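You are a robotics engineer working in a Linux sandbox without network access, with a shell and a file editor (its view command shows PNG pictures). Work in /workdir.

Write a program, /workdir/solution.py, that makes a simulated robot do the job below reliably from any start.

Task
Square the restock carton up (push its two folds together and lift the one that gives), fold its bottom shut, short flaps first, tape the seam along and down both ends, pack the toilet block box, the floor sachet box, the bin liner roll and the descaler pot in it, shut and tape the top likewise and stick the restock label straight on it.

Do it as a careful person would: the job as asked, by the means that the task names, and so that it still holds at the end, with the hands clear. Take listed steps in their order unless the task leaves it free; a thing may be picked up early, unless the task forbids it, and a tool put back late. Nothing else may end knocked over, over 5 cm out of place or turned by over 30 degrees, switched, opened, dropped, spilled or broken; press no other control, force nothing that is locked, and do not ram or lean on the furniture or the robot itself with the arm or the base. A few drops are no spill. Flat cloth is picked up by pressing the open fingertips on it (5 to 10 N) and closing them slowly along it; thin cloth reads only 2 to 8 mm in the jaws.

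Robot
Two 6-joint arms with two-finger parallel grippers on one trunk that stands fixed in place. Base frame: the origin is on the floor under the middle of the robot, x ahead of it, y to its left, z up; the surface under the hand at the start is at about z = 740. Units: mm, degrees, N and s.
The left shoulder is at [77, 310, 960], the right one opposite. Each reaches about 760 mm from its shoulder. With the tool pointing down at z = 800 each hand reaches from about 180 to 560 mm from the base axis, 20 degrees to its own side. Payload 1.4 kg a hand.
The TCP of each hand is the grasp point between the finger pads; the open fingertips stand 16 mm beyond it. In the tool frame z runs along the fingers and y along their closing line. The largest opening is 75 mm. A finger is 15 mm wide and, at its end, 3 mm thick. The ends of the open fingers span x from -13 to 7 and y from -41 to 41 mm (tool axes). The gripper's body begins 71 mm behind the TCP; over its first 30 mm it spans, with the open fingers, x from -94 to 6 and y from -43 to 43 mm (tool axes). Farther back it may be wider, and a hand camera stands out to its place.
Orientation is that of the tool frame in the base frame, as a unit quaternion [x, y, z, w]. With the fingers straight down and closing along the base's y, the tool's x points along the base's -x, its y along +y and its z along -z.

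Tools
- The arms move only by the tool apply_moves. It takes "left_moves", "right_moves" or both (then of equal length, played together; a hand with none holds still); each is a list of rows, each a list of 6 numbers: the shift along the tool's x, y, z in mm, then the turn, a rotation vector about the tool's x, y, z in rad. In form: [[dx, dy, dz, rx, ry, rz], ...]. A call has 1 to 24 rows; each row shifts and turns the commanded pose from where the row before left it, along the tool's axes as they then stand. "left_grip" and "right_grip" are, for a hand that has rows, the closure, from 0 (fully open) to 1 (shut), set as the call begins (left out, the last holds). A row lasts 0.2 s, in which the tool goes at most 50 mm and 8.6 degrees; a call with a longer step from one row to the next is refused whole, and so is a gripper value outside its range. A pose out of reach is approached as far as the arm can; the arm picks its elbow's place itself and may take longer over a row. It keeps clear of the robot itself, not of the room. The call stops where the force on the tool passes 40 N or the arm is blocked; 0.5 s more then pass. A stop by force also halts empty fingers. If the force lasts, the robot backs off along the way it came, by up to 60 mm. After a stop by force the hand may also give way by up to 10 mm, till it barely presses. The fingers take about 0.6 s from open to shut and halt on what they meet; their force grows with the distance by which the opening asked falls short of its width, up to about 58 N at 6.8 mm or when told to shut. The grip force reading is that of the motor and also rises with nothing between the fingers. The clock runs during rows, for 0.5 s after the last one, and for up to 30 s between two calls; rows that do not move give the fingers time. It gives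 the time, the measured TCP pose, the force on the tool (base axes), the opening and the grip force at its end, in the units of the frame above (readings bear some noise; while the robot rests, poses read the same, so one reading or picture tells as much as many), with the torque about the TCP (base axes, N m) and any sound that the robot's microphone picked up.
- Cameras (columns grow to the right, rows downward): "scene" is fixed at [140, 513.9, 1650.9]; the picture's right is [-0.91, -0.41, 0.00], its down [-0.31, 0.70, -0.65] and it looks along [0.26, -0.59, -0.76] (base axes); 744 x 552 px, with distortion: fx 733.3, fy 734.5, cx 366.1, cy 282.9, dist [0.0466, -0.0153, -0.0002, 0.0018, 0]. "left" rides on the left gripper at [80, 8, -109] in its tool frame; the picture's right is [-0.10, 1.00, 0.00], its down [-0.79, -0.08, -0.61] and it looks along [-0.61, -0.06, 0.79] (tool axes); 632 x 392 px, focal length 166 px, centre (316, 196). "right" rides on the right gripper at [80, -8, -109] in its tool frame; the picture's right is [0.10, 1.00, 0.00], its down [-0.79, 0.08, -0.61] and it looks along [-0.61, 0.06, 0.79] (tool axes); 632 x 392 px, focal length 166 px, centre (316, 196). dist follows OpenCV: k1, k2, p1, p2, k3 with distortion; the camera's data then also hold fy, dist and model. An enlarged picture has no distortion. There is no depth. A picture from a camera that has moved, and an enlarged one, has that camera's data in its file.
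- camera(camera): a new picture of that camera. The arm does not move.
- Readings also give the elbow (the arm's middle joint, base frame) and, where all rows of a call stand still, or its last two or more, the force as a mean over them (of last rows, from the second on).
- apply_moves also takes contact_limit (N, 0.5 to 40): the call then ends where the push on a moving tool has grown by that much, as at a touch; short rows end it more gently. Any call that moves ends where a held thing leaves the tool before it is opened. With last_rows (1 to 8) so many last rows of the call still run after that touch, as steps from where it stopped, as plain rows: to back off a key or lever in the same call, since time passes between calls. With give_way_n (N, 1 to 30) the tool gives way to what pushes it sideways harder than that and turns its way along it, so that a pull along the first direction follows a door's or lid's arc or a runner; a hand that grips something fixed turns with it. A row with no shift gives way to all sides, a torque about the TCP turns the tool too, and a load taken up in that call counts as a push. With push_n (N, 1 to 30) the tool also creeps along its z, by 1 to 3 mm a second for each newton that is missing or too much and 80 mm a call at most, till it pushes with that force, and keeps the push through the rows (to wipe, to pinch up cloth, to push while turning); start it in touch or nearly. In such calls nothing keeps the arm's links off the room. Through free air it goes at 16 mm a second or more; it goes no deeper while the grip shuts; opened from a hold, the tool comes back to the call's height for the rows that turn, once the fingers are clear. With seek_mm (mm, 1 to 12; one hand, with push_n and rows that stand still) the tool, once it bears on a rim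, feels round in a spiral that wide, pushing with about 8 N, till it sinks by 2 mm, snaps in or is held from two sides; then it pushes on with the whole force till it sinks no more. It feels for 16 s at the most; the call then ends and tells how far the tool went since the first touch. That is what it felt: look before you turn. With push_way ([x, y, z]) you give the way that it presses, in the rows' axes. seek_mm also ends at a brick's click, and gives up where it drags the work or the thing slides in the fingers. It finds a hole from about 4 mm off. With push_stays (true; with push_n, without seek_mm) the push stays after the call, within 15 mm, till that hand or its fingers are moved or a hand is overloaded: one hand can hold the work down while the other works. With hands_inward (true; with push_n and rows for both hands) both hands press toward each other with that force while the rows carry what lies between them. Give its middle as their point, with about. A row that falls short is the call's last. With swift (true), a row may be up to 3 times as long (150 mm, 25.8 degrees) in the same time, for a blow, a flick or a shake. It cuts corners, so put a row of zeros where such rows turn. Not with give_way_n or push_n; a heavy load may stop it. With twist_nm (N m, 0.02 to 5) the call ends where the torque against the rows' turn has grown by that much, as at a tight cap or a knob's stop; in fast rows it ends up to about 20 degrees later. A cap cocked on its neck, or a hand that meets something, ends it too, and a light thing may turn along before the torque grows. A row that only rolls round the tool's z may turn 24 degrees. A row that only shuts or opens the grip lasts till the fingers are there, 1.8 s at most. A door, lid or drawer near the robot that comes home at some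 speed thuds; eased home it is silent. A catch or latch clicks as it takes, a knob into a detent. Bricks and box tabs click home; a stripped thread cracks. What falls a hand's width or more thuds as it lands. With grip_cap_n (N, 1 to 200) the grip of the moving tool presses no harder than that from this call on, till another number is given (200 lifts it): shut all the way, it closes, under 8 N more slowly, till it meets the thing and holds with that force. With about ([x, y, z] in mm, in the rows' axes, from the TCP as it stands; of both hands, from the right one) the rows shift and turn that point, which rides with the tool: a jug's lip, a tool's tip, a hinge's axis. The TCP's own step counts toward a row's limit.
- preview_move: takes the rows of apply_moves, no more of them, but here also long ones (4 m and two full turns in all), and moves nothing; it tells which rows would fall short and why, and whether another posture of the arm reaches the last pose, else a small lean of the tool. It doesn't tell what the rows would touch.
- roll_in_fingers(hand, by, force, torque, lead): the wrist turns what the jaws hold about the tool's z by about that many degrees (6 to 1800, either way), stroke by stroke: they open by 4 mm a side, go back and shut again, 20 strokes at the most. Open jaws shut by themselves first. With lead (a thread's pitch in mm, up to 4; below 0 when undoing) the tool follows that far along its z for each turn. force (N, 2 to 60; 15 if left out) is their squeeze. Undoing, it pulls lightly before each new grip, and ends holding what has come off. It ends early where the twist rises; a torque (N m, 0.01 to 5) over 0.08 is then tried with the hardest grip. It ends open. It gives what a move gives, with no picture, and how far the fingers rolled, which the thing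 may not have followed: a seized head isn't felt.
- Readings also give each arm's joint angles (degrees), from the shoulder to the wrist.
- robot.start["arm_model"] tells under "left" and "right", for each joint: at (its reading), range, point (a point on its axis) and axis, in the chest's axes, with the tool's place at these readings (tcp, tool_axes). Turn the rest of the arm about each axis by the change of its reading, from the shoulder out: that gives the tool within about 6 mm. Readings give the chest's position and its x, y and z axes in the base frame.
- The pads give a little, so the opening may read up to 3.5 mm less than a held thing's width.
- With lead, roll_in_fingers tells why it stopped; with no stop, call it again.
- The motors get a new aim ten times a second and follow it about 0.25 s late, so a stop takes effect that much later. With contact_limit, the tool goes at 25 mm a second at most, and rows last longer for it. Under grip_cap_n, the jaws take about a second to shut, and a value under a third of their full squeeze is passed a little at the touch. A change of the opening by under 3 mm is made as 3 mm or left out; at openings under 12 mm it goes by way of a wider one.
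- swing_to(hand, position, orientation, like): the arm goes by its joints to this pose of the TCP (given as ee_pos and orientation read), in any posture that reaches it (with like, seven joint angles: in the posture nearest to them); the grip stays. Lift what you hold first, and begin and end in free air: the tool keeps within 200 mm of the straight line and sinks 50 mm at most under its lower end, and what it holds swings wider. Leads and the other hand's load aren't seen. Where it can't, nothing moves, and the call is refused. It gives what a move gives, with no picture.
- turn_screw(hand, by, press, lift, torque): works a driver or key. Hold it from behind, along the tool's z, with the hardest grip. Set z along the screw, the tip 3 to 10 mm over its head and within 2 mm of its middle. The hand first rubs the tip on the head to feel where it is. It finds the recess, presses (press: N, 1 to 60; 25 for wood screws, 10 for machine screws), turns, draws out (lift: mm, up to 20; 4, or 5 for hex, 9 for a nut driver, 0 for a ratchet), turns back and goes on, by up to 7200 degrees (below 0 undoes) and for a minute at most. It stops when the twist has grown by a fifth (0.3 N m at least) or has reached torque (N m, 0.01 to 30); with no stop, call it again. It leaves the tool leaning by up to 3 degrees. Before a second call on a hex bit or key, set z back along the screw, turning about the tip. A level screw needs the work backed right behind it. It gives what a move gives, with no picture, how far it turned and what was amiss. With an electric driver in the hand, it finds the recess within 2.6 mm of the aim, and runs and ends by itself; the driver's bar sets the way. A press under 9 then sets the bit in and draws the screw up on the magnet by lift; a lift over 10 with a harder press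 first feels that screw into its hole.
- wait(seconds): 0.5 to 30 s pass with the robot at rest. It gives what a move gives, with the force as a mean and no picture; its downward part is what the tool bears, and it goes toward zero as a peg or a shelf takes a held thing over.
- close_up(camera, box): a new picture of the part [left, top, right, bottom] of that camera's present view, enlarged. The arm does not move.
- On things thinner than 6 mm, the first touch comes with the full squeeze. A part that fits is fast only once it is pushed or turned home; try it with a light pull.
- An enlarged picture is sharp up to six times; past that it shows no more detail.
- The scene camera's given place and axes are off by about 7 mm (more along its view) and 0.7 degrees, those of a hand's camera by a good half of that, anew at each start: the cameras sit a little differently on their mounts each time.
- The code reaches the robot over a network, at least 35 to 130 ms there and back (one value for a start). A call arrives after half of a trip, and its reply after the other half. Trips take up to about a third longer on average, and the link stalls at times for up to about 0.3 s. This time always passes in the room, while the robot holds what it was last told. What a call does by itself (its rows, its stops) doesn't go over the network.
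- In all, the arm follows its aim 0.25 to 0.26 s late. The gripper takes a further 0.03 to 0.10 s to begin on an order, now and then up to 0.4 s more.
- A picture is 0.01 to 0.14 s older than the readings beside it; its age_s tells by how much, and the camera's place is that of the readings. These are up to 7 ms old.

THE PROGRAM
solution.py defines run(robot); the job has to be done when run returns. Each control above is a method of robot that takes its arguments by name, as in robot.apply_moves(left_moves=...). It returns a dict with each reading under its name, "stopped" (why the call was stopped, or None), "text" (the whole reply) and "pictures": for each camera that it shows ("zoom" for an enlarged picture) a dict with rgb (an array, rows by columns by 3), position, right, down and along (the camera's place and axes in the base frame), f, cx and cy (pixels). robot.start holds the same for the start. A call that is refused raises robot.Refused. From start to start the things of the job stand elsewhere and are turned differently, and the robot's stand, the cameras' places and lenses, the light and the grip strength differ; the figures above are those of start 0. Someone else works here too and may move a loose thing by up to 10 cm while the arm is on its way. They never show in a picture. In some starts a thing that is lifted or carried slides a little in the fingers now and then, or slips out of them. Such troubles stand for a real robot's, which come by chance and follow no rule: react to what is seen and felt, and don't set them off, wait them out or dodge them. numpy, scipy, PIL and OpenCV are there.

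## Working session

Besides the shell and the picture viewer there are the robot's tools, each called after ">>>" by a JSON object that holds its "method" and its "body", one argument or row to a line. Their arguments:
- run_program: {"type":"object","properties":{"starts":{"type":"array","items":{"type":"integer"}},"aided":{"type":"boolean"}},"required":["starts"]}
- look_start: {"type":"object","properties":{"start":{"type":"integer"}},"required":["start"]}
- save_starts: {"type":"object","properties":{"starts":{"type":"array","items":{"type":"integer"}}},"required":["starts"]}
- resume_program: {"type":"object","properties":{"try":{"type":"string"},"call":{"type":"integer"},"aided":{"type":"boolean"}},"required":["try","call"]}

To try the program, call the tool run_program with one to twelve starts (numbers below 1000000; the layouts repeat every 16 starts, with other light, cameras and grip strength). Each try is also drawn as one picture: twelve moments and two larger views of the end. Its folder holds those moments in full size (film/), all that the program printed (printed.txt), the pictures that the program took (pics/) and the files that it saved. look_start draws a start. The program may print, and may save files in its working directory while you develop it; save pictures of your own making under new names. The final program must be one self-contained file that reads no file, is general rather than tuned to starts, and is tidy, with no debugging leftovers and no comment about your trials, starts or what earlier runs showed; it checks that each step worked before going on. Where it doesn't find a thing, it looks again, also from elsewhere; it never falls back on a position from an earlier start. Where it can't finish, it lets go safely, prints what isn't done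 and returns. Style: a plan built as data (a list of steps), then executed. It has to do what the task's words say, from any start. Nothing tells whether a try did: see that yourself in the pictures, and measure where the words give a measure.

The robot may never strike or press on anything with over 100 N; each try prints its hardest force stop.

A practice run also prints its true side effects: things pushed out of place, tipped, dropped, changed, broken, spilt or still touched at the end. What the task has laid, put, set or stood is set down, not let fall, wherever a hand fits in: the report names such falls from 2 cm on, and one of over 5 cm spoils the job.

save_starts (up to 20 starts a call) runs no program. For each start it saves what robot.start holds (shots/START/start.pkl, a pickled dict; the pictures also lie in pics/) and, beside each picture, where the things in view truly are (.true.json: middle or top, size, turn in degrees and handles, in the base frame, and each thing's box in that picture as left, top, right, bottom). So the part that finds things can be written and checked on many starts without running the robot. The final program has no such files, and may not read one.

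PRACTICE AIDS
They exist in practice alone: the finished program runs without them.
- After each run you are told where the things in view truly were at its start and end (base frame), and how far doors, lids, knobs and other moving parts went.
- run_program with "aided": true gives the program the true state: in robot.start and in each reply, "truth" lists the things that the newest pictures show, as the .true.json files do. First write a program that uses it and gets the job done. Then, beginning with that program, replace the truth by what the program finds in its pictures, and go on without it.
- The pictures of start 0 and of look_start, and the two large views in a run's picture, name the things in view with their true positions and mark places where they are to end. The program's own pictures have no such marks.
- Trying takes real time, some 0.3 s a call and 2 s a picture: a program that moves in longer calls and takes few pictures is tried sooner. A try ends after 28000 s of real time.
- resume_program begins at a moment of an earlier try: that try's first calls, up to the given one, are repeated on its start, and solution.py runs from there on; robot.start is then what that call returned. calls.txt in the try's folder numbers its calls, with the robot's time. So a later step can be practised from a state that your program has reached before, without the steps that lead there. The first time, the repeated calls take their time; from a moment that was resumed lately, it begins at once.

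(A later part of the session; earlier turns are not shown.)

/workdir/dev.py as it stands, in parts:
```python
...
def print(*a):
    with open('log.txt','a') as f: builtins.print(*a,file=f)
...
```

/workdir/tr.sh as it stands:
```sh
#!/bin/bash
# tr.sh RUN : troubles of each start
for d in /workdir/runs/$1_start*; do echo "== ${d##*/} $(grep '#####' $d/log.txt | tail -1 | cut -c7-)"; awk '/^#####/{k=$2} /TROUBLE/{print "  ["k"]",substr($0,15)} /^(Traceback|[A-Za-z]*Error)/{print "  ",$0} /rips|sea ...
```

```bash
cd /workdir; cat sight.py
```

```text
from core import *
from functools import cached_property
# ---------------------------------------------------------------- pictures and self-calibration

ARM_DOUBT = np.r_[[3.0] * 6, [4] * 3, 3, 2.5, 5, [0.006] * 3]   # joint zeros, fingertips, camera mount
VIEW_DOUBT = np.r_[[0.4] * 3, [0.0025] * 3]                     # play in the joints
SLACK = np.r_[[2.0] * 3, [0.007] * 3]                           # how far a camera may be off after calibration
PICTURE = np.array([632.0, 392.0])
LABEL_HEIGHT = TABLE + 75
MIDWAY = np.array([0.0, 15, 116, 49, 90, 0])                    # a posture in the middle of an arm's space
SURVEY = np.array([(-5, 15, 75, 70, 122, -100), (-25, -5, 82, 74, 115, -100), (-23, -5, 70, 70, 55, -30),
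                   (-6, -30, 93, 56, 67, -61), (-15, -40, 138, 42, 43, -77), (-7, -44, 158, -10, 74, -60),
                   (52, -21, 159, 20, 131, -96), (28, 8, 128, 16, 110, -106), (24, 24, 91, 58, 97, -99),
                   (21, 20, 49, 72, 87, 43), (17, -12, 107, 15, 74, 94), (6, 1, 152, 7, 26, 106)], float)


def covered(rays, centres, radii):
    """Which unit rays from a camera meet one of these spheres, given in its frame."""
    far = np.linalg.norm(centres, axis=1)
    ahead = far > radii + 25
    return (rays @ centres[ahead].T > np.sqrt(far[ahead] ** 2 - radii[ahead] ** 2)).any(-1)


class View:
    """A picture from a hand's camera. It follows the arm's calibration."""

    def __init__(self, picture, arm, arms):
        self.arm, self.read, self.rgb, self.f = arm, arm.read, picture['rgb'], picture['f']
        self.middle = np.array([picture['cx'], picture['cy']]) - 0.5
        given = pose(np.array(picture['position']), axes(picture['along'], picture['right']))
        self.mount = np.linalg.inv(arm.tool(arm.read, true=False)) @ given
        self.open = self.past(arms)

    @property
    def T(self):
        return self.arm.tool(self.read + self.arm.offset) @ self.arm.lens @ self.mount

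    def past(self, arms):
        """Mask of the pixels that no part of the robot covers."""
        height, width = self.rgb.shape[:2]
        rays = unit(self.rays(np.dstack(np.meshgrid(np.arange(2, width, 4), np.arange(2, height, 4)))))
        robot = np.zeros(rays.shape[:2], bool)
        for arm in arms:
            centres, radii = arm.spheres(arm.q, arm.hand())
            robot |= covered(rays, place(np.linalg.inv(self.T), centres), radii + (4 if arm is self.arm else 20))
        robot = ndimage.binary_dilation(robot, iterations=2)
        return cv2.resize(np.uint8(~robot), (width, height), interpolation=cv2.INTER_NEAREST)

    def rays(self, pixels):
        return np.concatenate([(pixels - self.middle) / self.f, np.ones_like(pixels[..., :1])], -1)

    def pixels(self, points, frame=np.eye(4)):
        """Where points, given in one frame or in each of many, show in the picture."""
        lens = np.array([[self.f, 0, self.middle[0]], [0, self.f, self.middle[1]], [0, 0, 1]])
        P = np.float32(lens @ np.linalg.inv(self.T)[:3] @ frame)
        rays = np.float32(points) @ np.swapaxes(P[..., :3], -1, -2) + P[..., None, :, 3]
        return (rays[..., :2] / rays[..., 2:].clip(1e-3)).clip(-999, 9999)

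    @cached_property
    def colours(self):
        """For each pixel, the number of the likeliest colour."""
        tint = tints(cv2.GaussianBlur(self.rgb, (3, 3), 0.7)) - np.float32(self.arm.tint)
        odd = [(((tint - c[:3]) / c[3:]) ** 2).sum(-1) for c in np.float32(list(COLOURS.values()))]
        return np.uint8(np.argmin(odd + [np.full_like(odd[0], 14)], axis=0))

    @cached_property
    def edges(self):
        """For each pixel, the cosine and sine of twice the angle across an edge, scaled by how marked that is."""
        logs = cv2.GaussianBlur(np.log(self.rgb + np.float32(12)), (0, 0), 0.6)
        x, y = (cv2.Sobel(logs, -1, *way, scale=0.125) for way in ((1, 0), (0, 1)))
        strength = (x * x + y * y).sum(-1, keepdims=True)
        around = cv2.GaussianBlur(strength, (0, 0), 1.5)[..., None]
        return np.dstack([(x * x - y * y).sum(-1), (2 * x * y).sum(-1)]) / (0.4 * strength + around + 0.0015)

    def grain(self, blur):
        return cv2.GaussianBlur(self.edges, (0, 0), blur + 0.3) * np.hypot(1, blur / 1.2)

    def drape(self, surface, *layers):
        """Layers of this picture as they lie on a grid of points."""
        where = self.pixels(surface)
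        return [cv2.remap(layer, where, None, cv2.INTER_LINEAR) for layer in layers]


def surfaces():
    """Grids of points near which print can be expected: just over the table, and on a slope behind it."""
    x, y = np.mgrid[860:200:-1.2, 480:-560:-1.2]
    yield np.dstack([x, y, 0 * x + TABLE + 35])
    rise, turn = np.mgrid[380:0:-1.2, 40:-110:-0.1]
    yield level(turn) * (690 + 0.48 * rise[..., None]) + UP * (TABLE + 0.88 * rise[..., None])


def features(view, surface):
    """Pixels, rough places and descriptors of the marks that a view shows when draped over a surface."""
    grey, known = view.drape(surface, cv2.cvtColor(view.rgb, cv2.COLOR_RGB2GRAY), view.open)
    keys, looks = cv2.SIFT_create(1200, contrastThreshold=0.02).detectAndCompute(grey, cv2.erode(known, np.ones((9, 9))))
    if len(keys) < 8:
        return np.zeros((0, 2)), np.zeros((0, 3)), np.zeros((0, 128))
    cells = np.array([key.pt[::-1] for key in keys]).T
    places = np.stack([ndimage.map_coordinates(surface[..., k], cells, order=1) for k in range(3)], -1)
    return view.pixels(places), places, np.sqrt(looks / looks.sum(1, keepdims=True))


def matches(one, other):
    """Pairs of features that look alike and agree, plane by plane, with a homography."""
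    if not len(one[0]) or not len(other[0]):
        return
    alike = one[2] @ other[2].T * (spatial.distance.cdist(one[1], other[1]) < 160)
    second, first = -np.sort(-alike, axis=1)[:, 1::-1].T
    b = alike.argmax(1)
    a = np.flatnonzero((1 - first < 0.52 * (1 - second)) & (alike.argmax(0)[b] == np.arange(len(b))))
    while len(a) >= 7:
        agree = cv2.findHomography(one[0][a], other[0][b[a]], cv2.RANSAC, 2.0)[1].ravel() > 0
        if agree.sum() < 7:
            break
        yield from zip(a[agree], b[a[agree]])
        a = a[~agree]


def sightings(views):
    """For each sighting of a mark that three views or more show: view, mark and pixel; and the marks' rough places."""
    found, pairs = [], []
    for surface in surfaces():
        batch = [features(view, surface) for view in views]
        firsts = sum(len(f[0]) for f in found) + np.cumsum([0] + [len(f[0]) for f in batch])
        pairs += [(firsts[i] + a, firsts[k] + b) for i in range(len(views)) for k in range(i)
                  for a, b in matches(batch[i], batch[k])]
        found += batch
    if len(pairs) < 300:
        raise Failed('too few marks are in view to calibrate the arms')
    pixels, places = (np.concatenate([f[k] for f in found]) for k in (0, 1))
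    seen_in = np.concatenate([np.full(len(f[0]), k % len(views)) for k, f in enumerate(found)])
    links = sparse.coo_matrix((np.ones(len(pairs)), np.transpose(pairs)), (len(pixels),) * 2)
    marks = sparse.csgraph.connected_components(links, directed=False)[1]
    kept = np.bincount(marks)[marks] >= 3
    _, first, marks = np.unique(marks[kept], return_index=True, return_inverse=True)
    return seen_in[kept], marks, pixels[kept], places[kept][first]


def calibrate(arms, views):
    """Find each arm's joint zeros, shoulder place and camera mount, so that all views agree on where the
    marks in them lie (bundle adjustment). Returns the median miss in pixels."""
    seen_in, marks, pixels, places = sightings(views)
    owner = np.array([arms.index(view.arm) for view in views])
    reads, mounts, middles, focals = (np.array([getattr(view, name) for view in views])
                                      for name in ('read', 'mount', 'middle', 'f'))

    def base(arm, errors):
        return errors[..., 6:9] + (arm.tool(MIDWAY, False) - arm.tool(MIDWAY + errors[..., :6], False))[..., :3, 3]

    def cameras(own):
        errors = own[:, :15] * ARM_DOUBT
        tools = np.array([shifted(arm.tool(reads + errors[:, :6], False), base(arm, errors)) for arm in arms])
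        T = tools[owner, np.arange(len(views))] @ motion(errors[:, 9:]) @ mounts @ motion(own[:, 15:] * VIEW_DOUBT)
        return np.linalg.inv(T)[seen_in]

    def misses(T, moved):
        local = (T[:, :3, :3] @ (places + 500 * moved)[marks, :, None])[..., 0] + T[:, :3, 3]
        return middles[seen_in] + focals[seen_in, None] * local[:, :2] / local[:, 2:].clip(30) - pixels

    of_view = np.c_[15 * owner[:, None] + np.arange(15), 30 + np.arange(6 * len(views)).reshape(-1, 6)]
    of_mark = 30 + 6 * len(views) + np.arange(places.size).reshape(-1, 3)
    columns = np.repeat(np.c_[of_view[seen_in], of_mark[marks]], 2, axis=0)
    x = np.zeros(of_mark.max() + 1)
    for scale in np.r_[np.geomspace(40, 0.7, 10), [0.7] * 6]:
        own, moved = x[of_view], x[of_mark]
        T = cameras(own)
        miss = misses(T, moved)
        nudged = [misses(cameras(own + e), moved) for e in 1e-4 * np.eye(21)] + [misses(T, moved + e) for e in 1e-4 * np.eye(3)]
        weight = 1 / np.sqrt(scale ** 2 + (miss ** 2).sum(1, keepdims=True))
        slopes = np.stack([(n - miss) * weight / 1e-4 for n in nudged], -1)
        J = sparse.csr_matrix((slopes.ravel(), columns.ravel(), np.arange(len(columns) + 1) * 24), (len(columns), len(x)))
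        order = np.arange(len(x))[::-1]
        normal = (J.T @ J + sparse.identity(len(x))).tocsc()[order][:, order]
        x -= sparse.linalg.spsolve(normal, (J.T @ (miss * weight).ravel() + x * (np.arange(len(x)) < of_mark.min()))[order], permc_spec='NATURAL')[order]
    heights = (places + 500 * x[of_mark])[:, 2]
    trials = LABEL_HEIGHT + np.arange(-22, 22, 0.25)
    label = trials[np.exp(-(heights[:, None] - trials) ** 2 / 3).sum(0).argmax()]
    for arm, errors in zip(arms, x[:30].reshape(2, 15) * ARM_DOUBT):
        arm.offset, arm.base, arm.lens = errors[:6], base(arm, errors) + UP * (LABEL_HEIGHT - label), motion(errors[9:])
    return np.median(np.linalg.norm(miss, axis=1))


# ---------------------------------------------------------------- finding things

COLOURS = {  # log of red/green, blue/green and brightness, less the table's; then their spreads
    'table': (0, 0, 0, 0.02, 0.05, 0.3), 'card': (0.06, -0.01, -0.3, 0.03, 0.06, 0.45),
    'white': (-0.15, 0.29, 0.3, 0.07, 0.12, 0.3), 'dark': (-0.13, 0.26, -0.9, 0.1, 0.15, 0.35),
    'blue': (-0.45, 0.9, -0.3, 0.25, 0.3, 0.5), 'green': (-0.7, -0.1, -0.3, 0.25, 0.2, 0.5),
    'yellow': (0.06, -1.2, -0.3, 0.07, 0.4, 0.4), 'red': (0.87, 0.15, -0.5, 0.2, 0.15, 0.4),
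    'orange': (0.26, -0.42, -0.35, 0.07, 0.15, 0.4)}


def tints(rgb):
    return np.log(rgb + np.float32(6)) @ np.float32([[1, 0, 1 / 3], [-1, -1, 1 / 3], [0, 1, 1 / 3]])


def table_tint(views):
    """The table's colour as one camera renders it."""
    x, y = np.mgrid[300:660:8.0, -500:300:8.0]
    layers = [view.drape(np.dstack([x, y, 0 * x + TABLE]), view.rgb, view.open) for view in views]
    seen = tints(np.concatenate([rgb[known > 0] for rgb, known in layers]))
    seen = seen[(np.abs(seen - np.median(seen, 0)) < (0.1, 0.08, 0.5)).all(1)]
    return np.median(seen[seen[:, 0] - seen[:, 2] / 8 < np.percentile(seen[:, 0] - seen[:, 2] / 8, 60)], 0)


def rectangle(x0, x1, y0, y1, z):
    return np.array([(x0, y0, z), (x1, y0, z), (x1, y1, z), (x0, y1, z), (x0, y0, z)], float)


def circle(x, y, radius, z):
    return np.array([x, y, z]) + radius * level(np.arange(0, 361, 20))


def filled(outline):
    """Points spread over the inside of a closed outline."""
    rim = dotted(outline, np.linalg.norm(np.diff(outline, axis=0), axis=1).sum() / 14)[0]
    middle = outline[1:].mean(0)
    return middle + np.r_[0.88 * (rim - middle), 0.5 * (rim[::2] - middle)]


def dotted(line, apart):
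    """Points along a line of straight pieces, and its direction at each."""
    counts = np.maximum(np.linalg.norm(np.diff(line, axis=0), axis=1) / apart, 1).round().astype(int)
    points = [np.linspace(a, b, 2 * n + 1)[1::2] for a, b, n in zip(line, line[1:], counts)]
    return np.concatenate(points), np.repeat(unit(np.diff(line, axis=0)), counts, axis=0)


def sample(layer, where):
    return cv2.remap(layer, where, None, cv2.INTER_NEAREST if layer.dtype == np.uint8 else cv2.INTER_LINEAR)


def alignment(edges, ways):
    """How well the edges found in a picture run along these directions."""
    x, y = np.moveaxis(ways, -1, 0)
    return ((y * y - x * x) * edges[..., 0] - 2 * x * y * edges[..., 1]) / (x * x + y * y + 1e-3)


def hidden(eye, points, blocks):
    """Which points lie behind a block, seen from the eye."""
    behind = np.zeros(len(points), bool)
    for centre, R, half in blocks:
        start, way = (eye - centre) @ R, (points - eye) @ R + 1e-9
        walls = np.array([(side * (half - 0.6) - start) / way for side in (-1, 1)])
        enter, leave = walls.min(0).max(1), walls.max(0).min(1)
        behind |= (enter < leave) & (enter < 1) & (leave > 0)
    return behind


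class Model:
    """What a thing looks like, in its own frame: lines that show as edges, coloured points, and blocks that hide."""

    def __init__(self, lines, paint, blocks=()):
        self.radius = np.linalg.norm(np.concatenate(lines)[:, :2], axis=1).max()
        self.edges, self.ways = map(np.concatenate, zip(*[dotted(line, self.radius / 9) for line in lines]))
        self.spots = np.concatenate([points for _, points in paint])
        self.colours = np.concatenate([[list(COLOURS).index(colour)] * len(points) for colour, points in paint])
        self.blocks = blocks

    def in_sight(self, points, view, T, others):
        eye = view.T[:3, 3]
        return np.flatnonzero(~hidden(place(np.linalg.inv(T), eye), points, self.blocks) & ~hidden(eye, place(T, points), others))

    def agreement(self, poses, views, blur, others, most):
        """For each pose, the shares of the colours and of the edges that the views bear out. Each view may have its own poses."""
        sums, random = np.zeros((2, 2, poses.shape[-3])), np.random.default_rng(0)
        for view, own in zip(views, np.broadcast_to(poses, (len(views), *poses.shape[-3:]))):
            middle = own[len(own) // 2]
            ray = view.T[:3, 3] - middle[:3, 3]
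            scale = view.f / np.linalg.norm(ray)
            for kind, points in enumerate((self.spots, self.edges)):
                picks = random.permutation(self.in_sight(points, view, middle, others))[:most]
                if not len(picks):
                    continue
                where = view.pixels(points[picks], own)
                known = sample(view.open, where)
                if kind:
                    match = alignment(sample(view.grain(blur * scale), where), view.pixels(points[picks] + self.ways[picks], own) - where)
                else:
                    match = sample(view.colours, where) == self.colours[picks]
                counts = np.array([(match * known).sum(1), 0.8 * known.sum(1) + 0.2 * len(picks) / len(views)])
                sums[kind] += min(scale, 1.5) * unit(ray)[2] * counts / len(picks)
        return 0.8 * sums[:, 0] / sums[:, 1].clip(1e-6)

    def moved(self, T, x, y, turn):
        """Poses off T in the table's plane; the turn is counted in mm at the rim."""
        return pose(T[:3, 3] + np.c_[x, y, 0 * x], spin(UP, np.degrees(turn / self.radius)) @ T[:3, :3])

    def polish(self, views, T, others):
        """Draw the lines onto the nearest edges, allowing each camera to be a little off. Returns the pose and its shares."""
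        x, trials = np.zeros(3 + 6 * len(views)), np.r_[np.zeros((1, 9)), np.eye(9) * 0.2]
        doubt, across = np.r_[[20.0] * 3, np.ones(6 * len(views))], np.linspace(-2.5, 2.5, 31)[:, None]
        picks = [self.in_sight(self.edges, view, T, others) for view in views]
        for mm in np.geomspace(4, 0.8, 14):
            normal, pull, seen = np.diag(doubt ** -2), -x / doubt ** 2, []
            for k, view in enumerate(views):
                own = np.r_[0:3, 3 + 6 * k:9 + 6 * k]
                near, points = x[own] + trials, self.edges[picks[k]]
                poses = view.T @ motion(near[:, 3:] * SLACK) @ np.linalg.inv(view.T) @ self.moved(T, *near[:, :3].T)
                seen.append(poses[:1])
                if not len(points):
                    continue
                where = view.pixels(points, poses)
                ways = unit(view.pixels(points + self.ways[picks[k]], poses[0]) - where[0] + 1e-4)
                side = ways[:, ::-1] * [1, -1] * (0.8 + mm * view.f / np.linalg.norm(place(T, points) - view.T[:3, 3], axis=1))[:, None]
                probes = np.float32(where[0] + across[..., None] * side)
                votes = alignment(sample(view.edges, probes), ways).clip(0) ** 2 * sample(view.open, probes) * np.exp(-across ** 2 / 2)
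                weights = 0.3 * votes.sum(0) / (votes.sum(0) + 0.5)
                slopes = ((where[1:] - where[0]) * side).sum(-1) / (side ** 2).sum(-1) / 0.2
                normal[np.ix_(own, own)] += slopes * weights @ slopes.T
                pull[own] += slopes * weights @ ((votes * across).sum(0) / (votes.sum(0) + 1e-6))
            x += np.linalg.solve(normal, pull)
        return self.moved(T, *x[:3, None])[0], self.agreement(np.array(seen), views, 0.6, others, 400)[:, 0]

    def fit(self, views, guess, reach, swing, others=()):
        """The pose within `reach` mm and `swing` degrees of the guess that best fits the views, its shares and its merit."""
        def search(T, mm, counts, most):
            poses = self.moved(T, *grid(*[np.arange(-n, n + 1) * mm for n in counts]))
            parts = [poses[k::len(poses) // 8000 + 1] for k in range(len(poses) // 8000 + 1)]
            poses, shares = np.concatenate(parts), np.concatenate([self.agreement(part, views, 0.55 * mm, others, most).T for part in parts])
            ranks = np.argsort(-merit(poses, shares))[:4000]
            return poses[ranks], shares[ranks]

        def merit(poses, shares):
            taken = clearance(poses[..., None, :3, 3], 0, others) < 0
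            return shares.sum(-1) - taken - 0.02 * (((poses[..., :2, 3] - guess[:2, 3]) / reach) ** 2).sum(-1)

        first = np.clip(self.radius / 5, 8, 16)
        counts = np.ceil(np.r_[np.broadcast_to(reach, 2), np.radians(swing) * self.radius] / first)
        poses, found = search(guess, first, counts, 24 if counts[:2].prod() > 100 else 80)[0], []
        while len(poses) and len(found) < 7:
            near, shares = poses, None
            poses = poses[np.abs(place(poses, self.edges[::9]) - place(poses[0], self.edges[::9])).max((1, 2)) > 1.6 * first]
            for mm in np.geomspace(first / 2, 0.4 if len(views) > 8 else 2, 5 if len(views) > 8 else 3):
                near, shares = search(near[0], mm, (2, 2, 2 if swing else 0), 300)
            found.append((near[0], shares[0]) if len(views) > 8 else self.polish(views, near[0], others))
        return max([(T, shares, merit(T, shares)) for T, shares in found], key=lambda fit: fit[2])


class Sight(Rig):
    """The robot with its hand cameras."""

    def snap(self, arm, box=(0, 0, *PICTURE)):
        reply = self.take(self.robot.close_up(camera=arm.name, box=[int(side) for side in box]))
        return View(reply['pictures']['zoom'], arm, self.arms)

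    def survey(self):
        """Picture the table from many postures, high over it, and calibrate the arms by these views."""
        views = []
        for q in SURVEY:
            tracks = {arm: arm.tool(np.linspace(arm.joints(arm.aim)[0], q, 13)[1:]) for arm in self.arms}
            self.move(tracks, width=dict.fromkeys(self.arms, 0), mm=45, deg=8)
            self.take(self.robot.wait(seconds=0.5))
            views += [self.snap(arm) for arm in self.arms]
        if calibrate(self.arms, views) > 0.8:
            raise Failed('the pictures do not agree on where the arms are')
        for arm in self.arms:
            own = [view for view in views if view.arm is arm]
            arm.aim, arm.tint = arm.tool(arm.joints(arm.sent, true=False)[0] + arm.offset - arm.lead), table_tint(own)
            arm.eye, arm.focal = arm.lens @ own[0].mount, own[0].f
        return views

    def glance(self, points, margin=25, arms=None):
        """Enlarged views of some points, from each hand camera that has most of them in sight as it stands."""
        views = []
        for arm in arms or self.arms:
            local = place(np.linalg.inv(arm.now @ arm.eye), points)
            pixels = PICTURE / 2 + arm.focal * local[:, :2] / local[:, 2:].clip(1)
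            inside = (np.abs(pixels / PICTURE - 0.5) < 0.5).all(1)
            far = np.median(local[:, 2])
            if inside.mean() > 0.4 and far < 650:
                low, high = pixels[inside].min(0), pixels[inside].max(0)
                size = PICTURE * np.clip(((high - low + 2 * margin * arm.focal / far) / PICTURE).max(), 0.2, 1)
                corner = np.clip((low + high - size) / 2, 0, PICTURE - size)
                views.append(self.snap(arm, np.r_[corner, corner + size]))
        return views

    def lookout(self, arm, points, far, obstacles, screens, avoid):
        """A pose from which the arm's camera has a steep and whole view of some points, past the screens and
        unlike the views to avoid. Returns it with its line of sight and its score."""
        aside, ahead, k = grid([-0.4, 0, 0.4], [-0.3, -0.1], np.flatnonzero(STANCES[:, 2, 2] < -0.4)[::2])
        rays = (STANCES[k] @ unit(np.c_[ahead, aside, 0 * aside + 1])[..., None])[..., 0]
        steep = (rays[:, 2] < -0.6) & (rays[:, 2] > -0.95)
        for ray in avoid:
            steep &= rays @ ray < 0.9
        rays, middle, other, hand = rays[steep], points.mean(0), self.other(arm).body(berth=55), arm.hand()
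        poses = pose(middle - far * rays, STANCES[k[steep]], arm.eye[:3, 3])
        scores = arm.rate(poses[:, None], [[*TRUNK, other, *obstacles]], hand).clip(None, 1.2)
        local = place(np.linalg.inv(poses @ arm.eye), points[::len(points) // 24 + 1])
        seen = (np.abs(arm.focal * local[..., :2]) < 0.46 * PICTURE * local[..., 2:]).all(-1)
        seen &= ~covered(unit(local), place(np.linalg.inv(arm.eye), hand[:, :3]), hand[:, 3] + 8)
        eyes = middle - far * rays
        seen &= ~np.transpose([hidden(point, eyes, screens) for point in points[::len(points) // 24 + 1]])
        sight = middle - np.linspace(0.25, 0.9, 5)[:, None] * far * rays[:, None]
        scores = np.where(scores > 0.4, scores + 3 * seen.mean(1) + clearance(sight, 0, [other]).clip(None, 60) / 60, -9)
        scores -= np.linalg.norm((arm.joints(poses)[0] - arm.q) * SWEEP, axis=1) / 500
        return poses[scores.argmax()], rays[scores.argmax()], scores.max()
```

```bash
cd /workdir; ./tr.sh 071 | cut -c1-170; grep -n -E "see|#####|spread|free|TROUBLE|^      \[" runs/071_start36/log.txt | cut -c1-200 | sed -n 14,60p
```

```text
== 071_start36 5 spread the long bottom flaps t 504.3 call 215 cpu 208 real 1248 MB 283 2432
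 [6] 'the carton was not where it had been') [761, 421, 391, 100]
 [5] 'the hands cannot reach the flaps') [761, 403, 389]
 [5] 'the hands cannot reach the flaps') [761, 403, 389]
 [5] 'the hands cannot reach the flaps') [761, 403, 389]
 [5] 'the hands cannot reach the flaps') [761, 403, 389]
 [5] 'the hands cannot reach the flaps') [761, 403, 389]
 {PRINT Not done: spread the long bottom flaps; fold the short bottom flaps in; bend the near bottom flap over them; shut the near bottom flap; bend the far bottom flap; 
== 071_start37 26 tape the top t 1216.5 call 556 cpu 190 real 2925 MB 294 2612
 { rips 1 9 2}
 { seam 0.98}
 [12] 'the robot stopped: stopped in row 3 (left hand): the arm was blocked (hand on something outside); the commanded pose is now the measured one') [761, 335, 25, 35, 3
 [12] 'the carton has slipped from between the hands') [761, 335, 29]
 [16] 'the floor sachet box was not where it had been') [761, 399, 251, 100]
 [26] 'the roller is stuck') [761, 567, 541]
 [26] 'something is in the way of the tape gun') [492, 469, 294, 279]
 [26] 'something is in the way of the tape gun') [492, 469, 294, 279]
 [26] 'something is in the way of the tape gun') [492, 469, 294, 279]
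 Traceback (most recent call last):
 SystemError: enough
== 071_start38 32 draw the hands clear t 1312.2 call 622 cpu 197 real 3413 MB 283 3033
 [1] 'the toilet block box was not where it had been') [761, 172, 157, 301, 251, 100]
 { rips 1 9 2}
 { seam 1.0}
 { rips 2 9 3}
 { seam 1.0}
 { stuck [-4.8 3.5] -0.73 [80. 65.5]}
 {PRINT The job is done.}
== 071_start39 32 draw the hands clear t 1401.9 call 676 cpu 205 real 3443 MB 289 3211
 [11] 'the robot stopped: stopped in row 24 (right hand): the arm was blocked; the commanded pose is now the measured one') [761, 564, 143, 420, 413, 35, 393]
 [11] 'the robot stopped: stopped in row 1 (right hand): the arm was blocked; the commanded pose is now the measured one') [492, 460, 413, 35, 393]
 { rips 1 9 2}
 { seam 1.0}
 [12] 'the carton has slipped from between the hands') [761, 335, 29]
 { rips 2 9 3}
 { seam 1.0}
 { stuck [0.4 6. ] -0.37 [80. 74.1]}
 {PRINT The job is done.}
== 071_start40 32 draw the hands clear t 1373.5 call 690 cpu 209 real 3436 MB 289 3343
 { rips 1 9 2}
 { seam 0.96}
 [12] 'the carton has slipped from between the hands') [761, 335, 29]
 [15] 'the carton was not where it had been') [761, 403, 100]
 [17] 'the carton was not where it had been') [761, 403, 100]
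 { rips 2 8 3}
 { seam 1.0}
 { stuck [1.6 0.9] 0.75 [88.9 81.2]}
 {PRINT The job is done.}
== 071_start42 19 lay the tape gun ready t 1260.6 call 591 cpu 203 real 3320 MB 291 2927
 { rips 1 9 2}
 { seam 0.96}
 [12] 'the carton has slipped from between the hands') [761, 335, 29]
 { rips 2 9 3}
 [26] 'something is in the way of the tape gun') [761, 591, 294, 279]
 [26] 'something is in the way of the tape gun') [492, 469, 294, 279]
 [26] 'something is in the way of the tape gun') [492, 469, 294, 279]
 [26] 'something is in the way of the tape gun') [492, 469, 294, 279]
 Traceback (most recent call last):
 KeyError: 'tape gun'
== 071_start43 26 tape the top t 1649.6 call 795 cpu 218 real 4411 MB 285 3521
 { rips 1 9 2}
 { seam 1.0}
 [12] 'the carton has slipped from between the hands') [761, 335, 29]
 { rips 1 0 1}
 { seam 0.03}
 {PRINT Could not tape the top: the tape does not cover the seam and both ends.}
 [26] 'the tape does not cover the seam and both ends') [761, 597]
 {!!!!! TROUBLE 'the tape does not cover the seam and both ends') [761, 597]}
 [23] 'the carton has slipped from between the hands') [761, 480, 57, 29]
 [26] 'the left hand cannot reach to hold the carton') [761, 574, 551, 132]
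 [26] 'the left hand cannot reach to hold the carton') [761, 574, 551, 132]
 [26] 'the left hand cannot reach to hold the carton') [761, 574, 551, 132]
 { rips 1 0 1}
 { seam 0.0}
 {PRINT Could not tape the top: the tape does not cover the seam and both ends.}
 [26] 'the tape does not cover the seam and both ends') [761, 597]
 {!!!!! TROUBLE 'the tape does not cover the seam and both ends') [761, 597]}
 {'the tape does not cover the seam and both ends')}
 {core.Failed: the tape does not cover the seam and both ends}
 Traceback (most recent call last):
 SystemError: enough
== 071_start45 5 spread the long bottom flaps t 743.2 call 299 cpu 323 real 1724 MB 283 2449
 [3] 'the carton was not where it had been') [761, 293, 100]
 [3] 'the carton was not where it had been') [761, 293, 100]
 [3] 'the carton was not where it had been') [761, 293, 100]
 [5] 'the carton was not where it had been') [761, 403, 391, 100]
 [6] 'the carton was not where it had been') [761, 421, 391, 100]
 [5] 'the hands cannot reach the flaps') [761, 403, 389]
 [5] 'the hands cannot reach the flaps') [761, 403, 389]
 Traceback (most recent call last):
 SystemError: enough
== 071_start47 25 shut the far top flap t 1298.7 call 598 cpu 194 real 3211 MB 288 2702
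 { rips 1 8 2}
 { seam 1.0}
 [12] 'the carton has slipped from between the hands') [761, 335, 29]
 [25] 'the robot stopped: stopped in row 4 (left hand): the arm was blocked (hand on something outside); the commanded pose is now the measured one') [761, 525, 35, 393]
 [25] 'the robot stopped: stopped in row 4 (left hand): the arm was blocked (hand on something outside); the commanded pose is now the measured one') [761, 525, 35, 393]
 [25] 'the robot stopped: stopped in row 4 (left hand): the arm was blocked (hand on something outside); the commanded pose is now the measured one') [761, 525, 35, 393]
 [25] 'the robot stopped: stopped in row 4 (left hand): the arm was blocked (hand on something outside); the commanded pose is now the measured one') [761, 525, 35, 393]
 [25] 'the robot stopped: stopped in row 4 (left hand): the arm was blocked (hand on something outside); the commanded pose is now the measured one') [761, 525, 35, 393]
 {PRINT Not done: shut the far top flap; tape the top; put the tape gun back; turn the carton for the label; peel the label off; lay the label on the carton; press the la
18:      [ 521. -226.  769.] hd 98 z [91. -5. 42.] bB0 bW178 fB0 lB0 lW2 rB0 rT0 rW2
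20:##### 2 square the carton up t 112.1 call 62 cpu 58 real 432 MB 283 2481
22:  see 11 flat carton 2 [ 525. -136.  742.] 90 [62. 41.] ERR [-3.  2.  0.] 1.4
27:      [ 528. -208.  803.] hd 84 z [ 97. -11. -23.] bB0 bT0 bW178 fB0 lB0 lT0 lW2 rB0 rT0 rW2
31:      [ 523. -182.  808.] hd 87 z [100.  -6.  -3.] bB0 bT0 bW128 fB0 lB0 lT0 lW52 rB0 rT0 rW52
34:      [ 521. -124.  828.] hd 90 z [100.  -0.   0.] bB0 bT0 bW89 fB0 fT0 lW91 rB0 rT0 rW91
36:      [522. -83. 786.] hd 90 z [100.  -1.  -0.] bB0 bT0 bW45 fB0 fT0 lW135 rB0 rT0 rW135
37:  see 12 carton 1 [ 519. -178.  827.] 92 [67. 33.] ERR [ 1.  2. -4.] -0.1
38:##### 3 stand it bottom up t 196.2 call 102 cpu 62 real 625 MB 283 2404
40:  see 13 carton 1 [ 516. -181.  827.] 91 [59. 32.] ERR [-3. -0. -2.] -0.0
42:      [ 628. -175.  888.] hd 90 z [ 81.   2. -59.] bB-7 bT0 bW98 fB0 lB0 lW82 rB0 rT0 rW82
44:      [ 389. -139.  895.] hd 97 z [ 33.   4. -94.] bB4 bT0 bW97 fB0 lB0 lW83 rB0 rT0 rW83
45:  see 14 carton 1 [ 436. -130.  876.] 100 [71. 29.] ERR [ 4. -2.  0.] 3.5
46:##### 4 lay the tape gun ready t 234.5 call 118 cpu 66 real 690 MB 283 2379
48:  see 15 tape gun 1 [ 649. -621.  769.] 14 [75. 45.] ERR [6. 2. 0.] 0.0
53:##### 5 spread the long bottom flaps t 256.3 call 132 cpu 67 real 721 MB 283 2415
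55:  see 16 carton 2 [ 429. -129.  876.] 103 [55. 23.] ERR [21. -1. -0.] -2.3
56:spread #140 t279 | l [ 259. -159.  988.] err [-12.   3.  -3.] F[2. 1. 3.] w66 | r [ 594. -111.  995.] err [ 5. -7.  6.] F[-9. -1.  7.] w66
57:      [ 396. -138.  875.] hd 154 z [  -4.   -1. -100.] bB-2 bW116 fB-2 fT-2 lB-12 lT1 lW64 rB-16 rW64
58:free #142 t283 | l [ 339. -137. 1038.] err [ 1.  2. -3.] F[ 3. -3.  1.] w66 | r [ 522. -124. 1060.] err [ 2. -4. -5.] F[ 2. -1. -3.] w66
59:      [ 441. -109.  876.] hd 155 z [  -1.   -0. -100.] bB-1 bW90 fB-1 fT0 lB-1 lT1 lW90 rB0 rW90
60:##### 6 fold the short bottom flaps in t 282.9 call 142 cpu 72 real 772 MB 283 2395
62:  see 17 carton 2 [ 444. -110.  876.] 86 [72. 17.] ERR [ 3. -0. -0.] -69.5
63:  see 18 carton 2 [ 487. -124.  876.] 144 [65. 23.] ERR [ 46. -14.  -0.] -10.7
65:!!!!! TROUBLE Failed('the carton was not where it had been') [761, 421, 391, 100]
67:      [ 441. -109.  876.] hd 155 z [  -1.   -0. -100.] bB-1 bW90 fB-1 fT0 lB-1 lT1 lW90 rB0 rW90
68:  see 19 carton 1 [ 481. -121.  876.] 149 [63. 20.] ERR [ 40. -12.  -0.] -6.3
69:  see 20 carton 2 [ 482. -132.  876.] 160 [70. 16.] ERR [ 40. -22.  -0.] 4.5
70:  see 21 carton 4 [ 478. -141.  876.] 156 [71. 21.] ERR [ 36. -33.  -0.] 1.3
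71:##### 5 spread the long bottom flaps t 379.5 call 168 cpu 158 real 1005 MB 283 2353
73:PRINT Could not spread the long bottom flaps: the hands cannot reach the flaps.
74:!!!!! TROUBLE Failed('the hands cannot reach the flaps') [761, 403, 389]
76:      [ 442. -109.  876.] hd 155 z [  -0.    0. -100.] bB-1 bT2 bW90 fB-1 lB-1 lT1 lW90 rB0 rW90
77:  see 22 carton 1 [ 471. -138.  876.] 151 [54. 28.] ERR [ 30. -29.  -0.] -3.8
78:##### 5 spread the long bottom flaps t 428.2 call 180 cpu 166 real 1100 MB 283 2343
80:PRINT Could not spread the long bottom flaps: the hands cannot reach the flaps.
81:!!!!! TROUBLE Failed('the hands cannot reach the flaps') [761, 403, 389]
83:      [ 441. -109.  876.] hd 155 z [  -1.   -0. -100.] bB-1 bW90 fB-1 fT0 lB-1 lT1 lW90 rB0 rW90
84:  see 23 carton 1 [ 468. -125.  876.] 155 [60. 22.] ERR [ 26. -16.  -0.] 0.2
85:##### 5 spread the long bottom flaps t 450.3 call 191 cpu 175 real 1143 MB 283 2338
87:PRINT Could not spread the long bottom flaps: the hands cannot reach the flaps.
88:!!!!! TROUBLE Failed('the hands cannot reach the flaps') [761, 403, 389]
90:      [ 442. -110.  876.] hd 155 z [  -0.   -1. -100.] bB-1 bW90 fB-1 fT0 lB-1 lW90 rB0 rT0 rW90
91:  see 24 carton 2 [ 442. -102.  876.] 155 [66. 24.] ERR [ 1.  8. -0.] 0.2
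92:##### 5 spread the long bottom flaps t 475.4 call 203 cpu 191 real 1194 MB 283 2342
94:PRINT Could not spread the long bottom flaps: the hands cannot reach the flaps.
95:!!!!! TROUBLE Failed('the hands cannot reach the flaps') [761, 403, 389]
```

```bash
cd /workdir; cat ov2.py; cat pic.py; C=2 S=1 python3 ov2.py 071_start36:16 071_start36:19 071_start45:14; ls v | head -0
```

```text
"""ov2.py RUN:n ...: overlay of saved sightings (cyan fit, red truth)"""
from devjob import *
from vis import mont
def truth_pose(d):
    T,Q=d['T'],d['Q']
    if Q is None or d['name']!='carton': return Q
    c=[Q@pose(NONE,R) for R in [np.eye(3),spin(UP,180),spin([1,0,0],180),spin([0,1,0],180)]]
    return max(c,key=lambda P:np.trace(P[:3,:3].T@d['guess'][:3,:3]))
def true_form(d):
    return d['form']
def overlay(d,full=0):
    ims=[]
    m=carton_model(d['guess'],d['form']) if d['name']=='carton' else MODELS[d['name']]
    for v in d['views'][:2]:
        im=v.rgb.copy()
        for T,c in((d['T'],(0,255,255)),(truth_pose(d),(255,0,0))):
            if T is None: continue
            vis=~hidden(place(np.linalg.inv(T),v.T[:3,3]),m.edges,m.blocks)
            for p in v.pixels(m.edges[vis],T): cv2.circle(im,(int(p[0]),int(p[1])),1,c,-1)
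        im[v.open==0]//=2
        ims+=[im]+[np.uint8(np.linalg.norm(v.edges,axis=-1).clip(0,1)*255)[...,None].repeat(3,-1)]*full
    return ims
def get(a):
    r,n=a.split(':'); r=r if '_' in r else sorted(x for x in os.listdir('runs') if x.endswith('_start'+r))[-1]
    return pickle.load(open(f'runs/{r}/see/{n}.pkl','rb'))
if __name__=='__main__':
    ims=[]
    for a in sys.argv[1:]: ims+=overlay(get(a),int(os.environ.get('E',0)))
    mont(ims,int(os.environ.get('C',2)),'v/a.png',float(os.environ.get('S',1)))
"""pic.py START first last [cols scale]: montage of the watch pictures of the newest run"""
import sys,glob,os
from vis import *
d=sorted(glob.glob(f'/workdir/runs/*_start{sys.argv[1]}'))[-1]
a=sys.argv[2:]; fs=[f for f in sorted(glob.glob(d+'/w/*.png')) if int(a[0])<=int(os.path.basename(f)[:4])<=int(a[1])]
ims=[]
for f in fs:
    i=np.array(Image.open(f).convert('RGB')); cv2.putText(i,os.path.basename(f)[:-4].lstrip('0'),(5,35),0,1.2,(0,255,255),2); ims.append(i)
mont(ims,int(a[2]) if len(a)>2 else 4,'v/a.png',float(a[3]) if len(a)>3 else .5)
```

View /workdir/v/a.png

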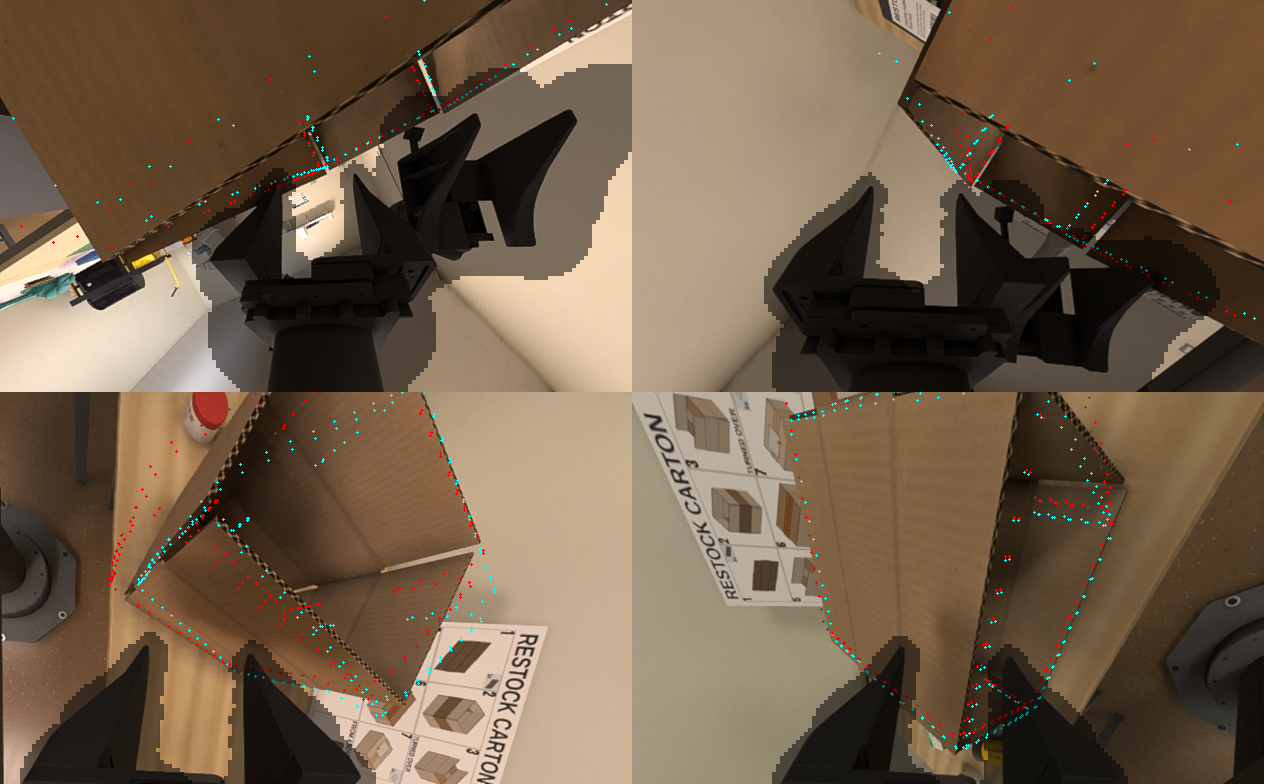

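```bash
cd /workdir; cat > s1.py <<'EOF'
import re,glob,sys,numpy as np,collections
rows=collections.defaultdict(list)
for d in sorted(glob.glob('runs/07[01]_start*')):
    k=None;i=0;tr=False
    for l in open(d+'/log.txt'):
        if l.startswith('#####'): k=int(l.split()[1]); i=0; tr=False
        if 'TROUBLE' in l: tr=True
        m=re.match(r'\s+see (\d+) carton (\d+) \[(.*?)\] (-?\d+) \[(.*?)\] ERR \[(.*?)\] (\S+)',l)
        if m:
            e=np.array(m[6].split(),float); sh=np.array(m[5].split(),float)
            rows[(k,'R' if tr else i)].append(f"{d[-2:].strip('t')}:{np.hypot(*e[:2]):.0f}/{abs(float(m[7])):.0f}({sh[1]:.0f})"); i+=1
for k in sorted(rows,key=lambda k:(k[0],str(k[1]))): print(k,' '.join(rows[k][:17]))
EOF
python3 s1.py
```

```text
(2, 0) 0:16/0(38) 1:5/0(41) 10:4/1(39) 12:4/1(29) 14:2/1(38) 2:6/0(34) 3:4/1(34) 9:1/1(40) 36:2/0(33) 37:0/0(45) 38:1/1(34) 39:3/0(49) 40:6/1(34) 42:4/0(37) 43:4/2(27) 45:15/0(37) 47:3/0(41)
(3, 0) 0:3/2(28) 1:1/0(35) 10:2/0(27) 12:9/1(34) 14:5/1(29) 2:2/3(24) 3:4/1(32) 9:1/0(37) 36:3/0(32) 37:1/1(37) 38:1/0(36) 39:1/0(34) 40:8/1(19) 42:4/0(26) 43:8/1(30) 45:16/0(21) 45:41/11(8)
(3, 1) 0:3/3(43) 1:3/2(38) 10:5/5(34) 12:2/3(42) 14:8/5(38) 2:7/2(38) 3:1/3(37) 9:5/0(35) 36:4/4(29) 37:3/3(34) 38:1/2(30) 39:2/4(33) 40:12/2(21) 42:8/7(34) 43:6/4(22) 45:34/1(23) 45:13/13(6)
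(3, 2) 2:6/7(31) 40:2/3(36) 45:38/1(18) 45:29/1(17) 45:32/3(24)
(3, 3) 45:36/0(22)
(3, 'R') 45:36/1(22) 45:50/0(23) 45:24/12(13) 45:59/0(26) 45:20/2(14) 45:59/4(13) 45:62/1(15) 45:40/1(19)
(5, 0) 0:4/4(39) 1:8/0(34) 10:9/12(30) 12:2/4(37) 14:9/3(33) 2:4/8(50) 2:42/1(17) 3:1/5(45) 9:1/4(40) 36:21/2(23) 37:4/6(40) 38:4/1(32) 39:1/3(46) 40:6/2(32) 42:8/7(30) 43:13/1(35) 45:9/4(37)
(5, 1) 2:55/21(9) 42:16/10(35) 45:23/2(22) 45:52/2(25) 47:5/3(31)
(5, 2) 2:59/1(17) 45:51/3(28)
(5, 3) 2:57/2(20)
(5, 'R') 2:59/32(14) 2:53/35(9) 2:51/2(14) 2:37/16(5) 2:22/3(14) 2:11/2(10) 2:46/48(16) 2:53/28(15) 36:42/4(28) 36:31/0(22) 36:8/0(24) 36:13/0(27) 36:6/2(39) 45:31/8(17) 45:32/11(12) 45:48/2(20) 45:60/0(26)
(6, 0) 0:6/0(32) 1:7/0(31) 10:15/5(22) 12:2/1(36) 14:6/2(30) 2:3/1(45) 3:1/2(36) 9:7/2(33) 36:3/70(17) 37:4/0(38) 38:4/0(43) 39:4/0(36) 40:6/0(37) 42:4/2(31) 43:2/1(33) 45:35/18(8) 47:1/1(40)
(6, 1) 0:4/0(27) 1:6/2(21) 10:3/0(31) 12:6/2(28) 14:4/1(29) 3:1/1(28) 9:8/1(23) 36:48/11(23) 37:1/0(35) 38:4/0(40) 39:3/0(30) 40:4/1(31) 42:2/0(31) 43:3/1(29) 45:16/9(13) 47:5/0(36)
(6, 2) 1:7/1(32) 45:53/49(12)
(6, 3) 45:57/1(22)
(6, 'R') 2:4/0(19) 2:16/2(15) 2:20/1(15) 2:38/2(22) 36:42/6(20) 36:46/4(16) 36:49/1(21) 45:37/5(24)
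(7, 0) 0:6/0(33) 1:8/1(37) 10:2/1(50) 12:5/1(35) 14:4/1(44) 3:4/0(31) 9:6/1(35) 37:4/1(48) 38:4/1(47) 39:3/1(41) 40:5/2(43) 42:6/0(39) 43:2/1(50) 47:5/1(38)
(8, 0) 0:3/1(38) 1:2/0(35) 10:3/1(35) 12:1/1(31) 14:1/0(39) 14:2/1(34) 3:1/1(37) 9:3/0(36) 37:0/1(39) 38:1/1(40) 39:0/0(41) 39:1/0(33) 40:1/1(40) 42:1/1(38) 43:2/0(36) 47:3/0(35)
(10, 0) 0:3/0(43) 1:6/1(41) 10:2/1(42) 12:4/0(40) 14:2/1(40) 14:2/0(25) 3:4/1(39) 9:6/1(43) 37:2/1(42) 38:5/0(39) 39:3/0(38) 39:3/0(38) 40:2/1(42) 42:2/1(39) 43:4/0(39) 47:3/0(37)
(11, 0) 0:3/0(31) 1:7/1(33) 10:5/1(34) 12:6/0(32) 14:6/0(31) 14:5/0(32) 3:5/0(33) 9:7/0(31) 37:4/1(31) 38:5/0(35) 39:4/0(35) 40:4/1(36) 42:5/1(35) 43:5/0(32) 47:4/0(32)
(11, 'R') 14:1/0(35) 39:1/1(36)
(12, 0) 0:5/1(38) 1:3/0(38) 10:1/0(39) 10:4/1(36) 10:1/0(37) 12:3/0(34) 14:2/0(39) 3:3/0(36) 9:2/0(37) 37:4/1(37) 37:2/0(40) 38:3/0(36) 39:3/0(36) 39:2/0(44) 40:1/0(38) 40:1/1(29) 42:1/0(39)
(12, 1) 1:12/1(27) 12:9/1(33) 3:9/0(28) 38:1/0(44) 40:3/0(39) 47:3/0(47)
(12, 'R') 0:3/0(31) 10:4/1(38) 10:4/1(37) 10:5/1(36) 10:4/1(37) 10:5/1(35) 14:98/0(14) 14:1/0(40) 9:86/1(8) 9:3/0(51) 37:3/0(35) 37:4/0(27) 39:4/0(35) 40:3/1(30) 42:4/1(35) 43:4/1(35) 47:4/0(34)
(13, 0) 0:4/1(34) 1:4/1(25) 12:10/0(29) 14:5/0(25) 3:7/0(32) 9:6/1(36) 37:5/0(30) 38:6/0(28) 39:7/0(29) 40:6/0(21) 42:7/0(26) 43:2/0(29) 47:4/0(27)
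(13, 1) 0:2/1(25) 1:1/1(27) 12:2/2(29) 14:4/1(34) 3:2/1(31) 9:5/0(32) 37:1/0(27) 38:2/1(24) 39:6/0(33) 40:6/0(29) 42:6/1(26) 43:4/2(25) 47:3/1(29)
(13, 2) 1:3/1(25) 14:4/0(33) 40:8/0(23)
(14, 0) 0:9/4(18) 1:16/2(22) 12:3/1(32) 14:8/1(33) 14:6/2(15) 3:1/0(32) 9:12/5(30) 37:4/1(44) 38:1/1(40) 39:16/4(38) 40:4/0(37) 42:8/0(34) 43:12/3(41) 47:13/4(33)
(14, 1) 0:4/1(31) 12:4/2(32) 14:2/0(26) 3:4/0(45) 9:1/1(29) 38:3/1(34) 40:4/0(33) 42:4/0(36) 43:3/0(34)
(14, 'R') 14:3/1(26)
(15, 0) 0:14/3(15) 1:7/0(23) 12:11/5(24) 14:3/1(27) 14:4/1(19) 3:3/1(22) 37:4/1(24) 38:2/2(20) 39:2/1(26) 40:10/1(14) 40:7/0(23) 42:8/1(17) 43:1/1(21) 47:2/0(24)
(15, 1) 0:4/0(26) 37:7/0(29) 38:4/0(29) 39:6/0(31) 40:9/1(29) 42:10/0(22) 43:4/0(23)
(15, 'R') 14:3/0(29) 14:9/2(24) 9:50/25(6) 9:52/90(19) 9:7/70(9) 9:24/62(5) 9:44/75(9) 9:3/0(32) 9:4/0(40) 9:4/1(21) 9:5/1(23) 40:5/1(35)
(16, 0) 0:1/0(30) 1:4/0(31) 12:1/1(28) 14:3/1(24) 3:1/0(18) 37:3/1(29) 38:7/0(40) 39:4/0(41) 40:4/2(30) 42:3/0(35) 43:6/1(19) 47:2/0(38)
(16, 1) 43:6/4(16)
(16, 2) 43:3/0(23)
(16, 'R') 37:4/0(36)
(17, 0) 0:19/8(22) 0:20/8(24) 0:12/4(25) 1:1/0(16) 12:6/5(6) 3:14/2(12) 37:2/0(23) 38:3/1(23) 39:1/1(27) 40:8/0(17) 40:23/6(11) 42:4/1(24) 43:18/2(12) 47:3/0(22)
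(17, 1) 1:4/1(21) 12:5/2(17) 3:5/1(19) 38:6/1(27) 39:1/1(26) 40:17/0(22) 40:5/1(32) 43:5/0(19)
(17, 2) 12:6/1(23)
(17, 'R') 0:8/0(18) 0:2/1(20) 0:3/1(23) 40:4/1(33)
(18, 0) 0:3/0(35) 1:6/2(28) 12:4/2(27) 3:4/0(32) 37:1/0(37) 38:3/1(38) 39:4/1(44) 40:9/1(28) 42:6/0(27) 43:5/0(28) 47:2/0(34)
(21, 0) 0:8/3(24) 1:4/1(21) 12:8/3(26) 3:9/2(20) 37:3/1(37) 38:4/0(34) 39:4/0(38) 40:3/1(23) 42:2/0(28) 43:2/1(29) 47:4/0(33)
(21, 1) 0:13/4(23) 1:2/1(27) 12:14/6(22) 3:7/2(28) 37:3/1(38) 38:2/0(27) 39:3/0(44) 40:3/0(38) 42:8/2(28) 43:2/0(33) 47:2/1(35)
(21, 2) 1:1/0(27) 3:3/1(22)
(22, 0) 0:6/1(37) 1:4/0(37) 12:3/1(37) 3:3/1(33) 37:2/1(36) 38:6/1(46) 39:3/0(48) 40:4/0(43) 42:3/1(32) 43:6/1(49) 47:3/1(36)
(23, 0) 0:3/0(35) 1:4/2(30) 12:5/1(36) 3:5/1(34) 37:3/1(42) 38:5/1(40) 39:2/1(39) 40:1/1(37) 42:2/1(35) 43:6/1(41) 43:3/1(19) 43:3/1(28) 43:3/1(28) 43:3/2(27) 47:0/1(30) 47:1/0(25) 47:0/1(25)
(23, 1) 43:3/1(24)
(23, 2) 43:2/2(30)
(23, 'R') 43:2/1(22)
(25, 0) 0:4/1(37) 1:6/0(34) 12:1/0(34) 3:1/0(32) 37:2/0(35) 38:4/0(42) 39:2/1(37) 40:1/0(40) 42:2/1(36) 43:2/1(31) 43:3/2(28) 43:3/2(28) 43:4/1(26) 43:3/1(26)
(25, 'R') 47:1/0(15) 47:1/0(25) 47:2/2(16) 47:0/0(25) 47:2/1(18) 47:2/0(26) 47:1/9(16) 47:2/0(25) 47:1/10(16) 47:1/1(25)
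(26, 0) 0:2/2(32) 1:2/0(30) 12:1/1(27) 3:2/1(30) 38:4/1(28) 39:4/1(31) 40:1/1(30) 43:4/1(24) 43:6/1(16)
(26, 1) 43:7/2(18)
(26, 'R') 43:4/2(21) 43:4/2(18) 43:2/1(23) 43:5/2(18) 43:2/1(23) 43:5/2(19) 43:1/0(23)
(28, 0) 0:5/0(35) 12:1/0(34) 3:1/1(34) 38:3/1(35) 39:3/1(35)
(31, 0) 0:1/0(25) 1:4/1(25) 12:4/0(27) 3:1/0(24) 38:4/1(30) 39:2/0(27) 40:3/1(25)
(31, 1) 0:3/1(28) 1:4/0(20) 12:6/1(23) 3:3/1(23) 38:4/1(27) 39:6/1(25) 40:4/0(18)
(31, 2) 1:4/1(22) 40:1/0(21)
```

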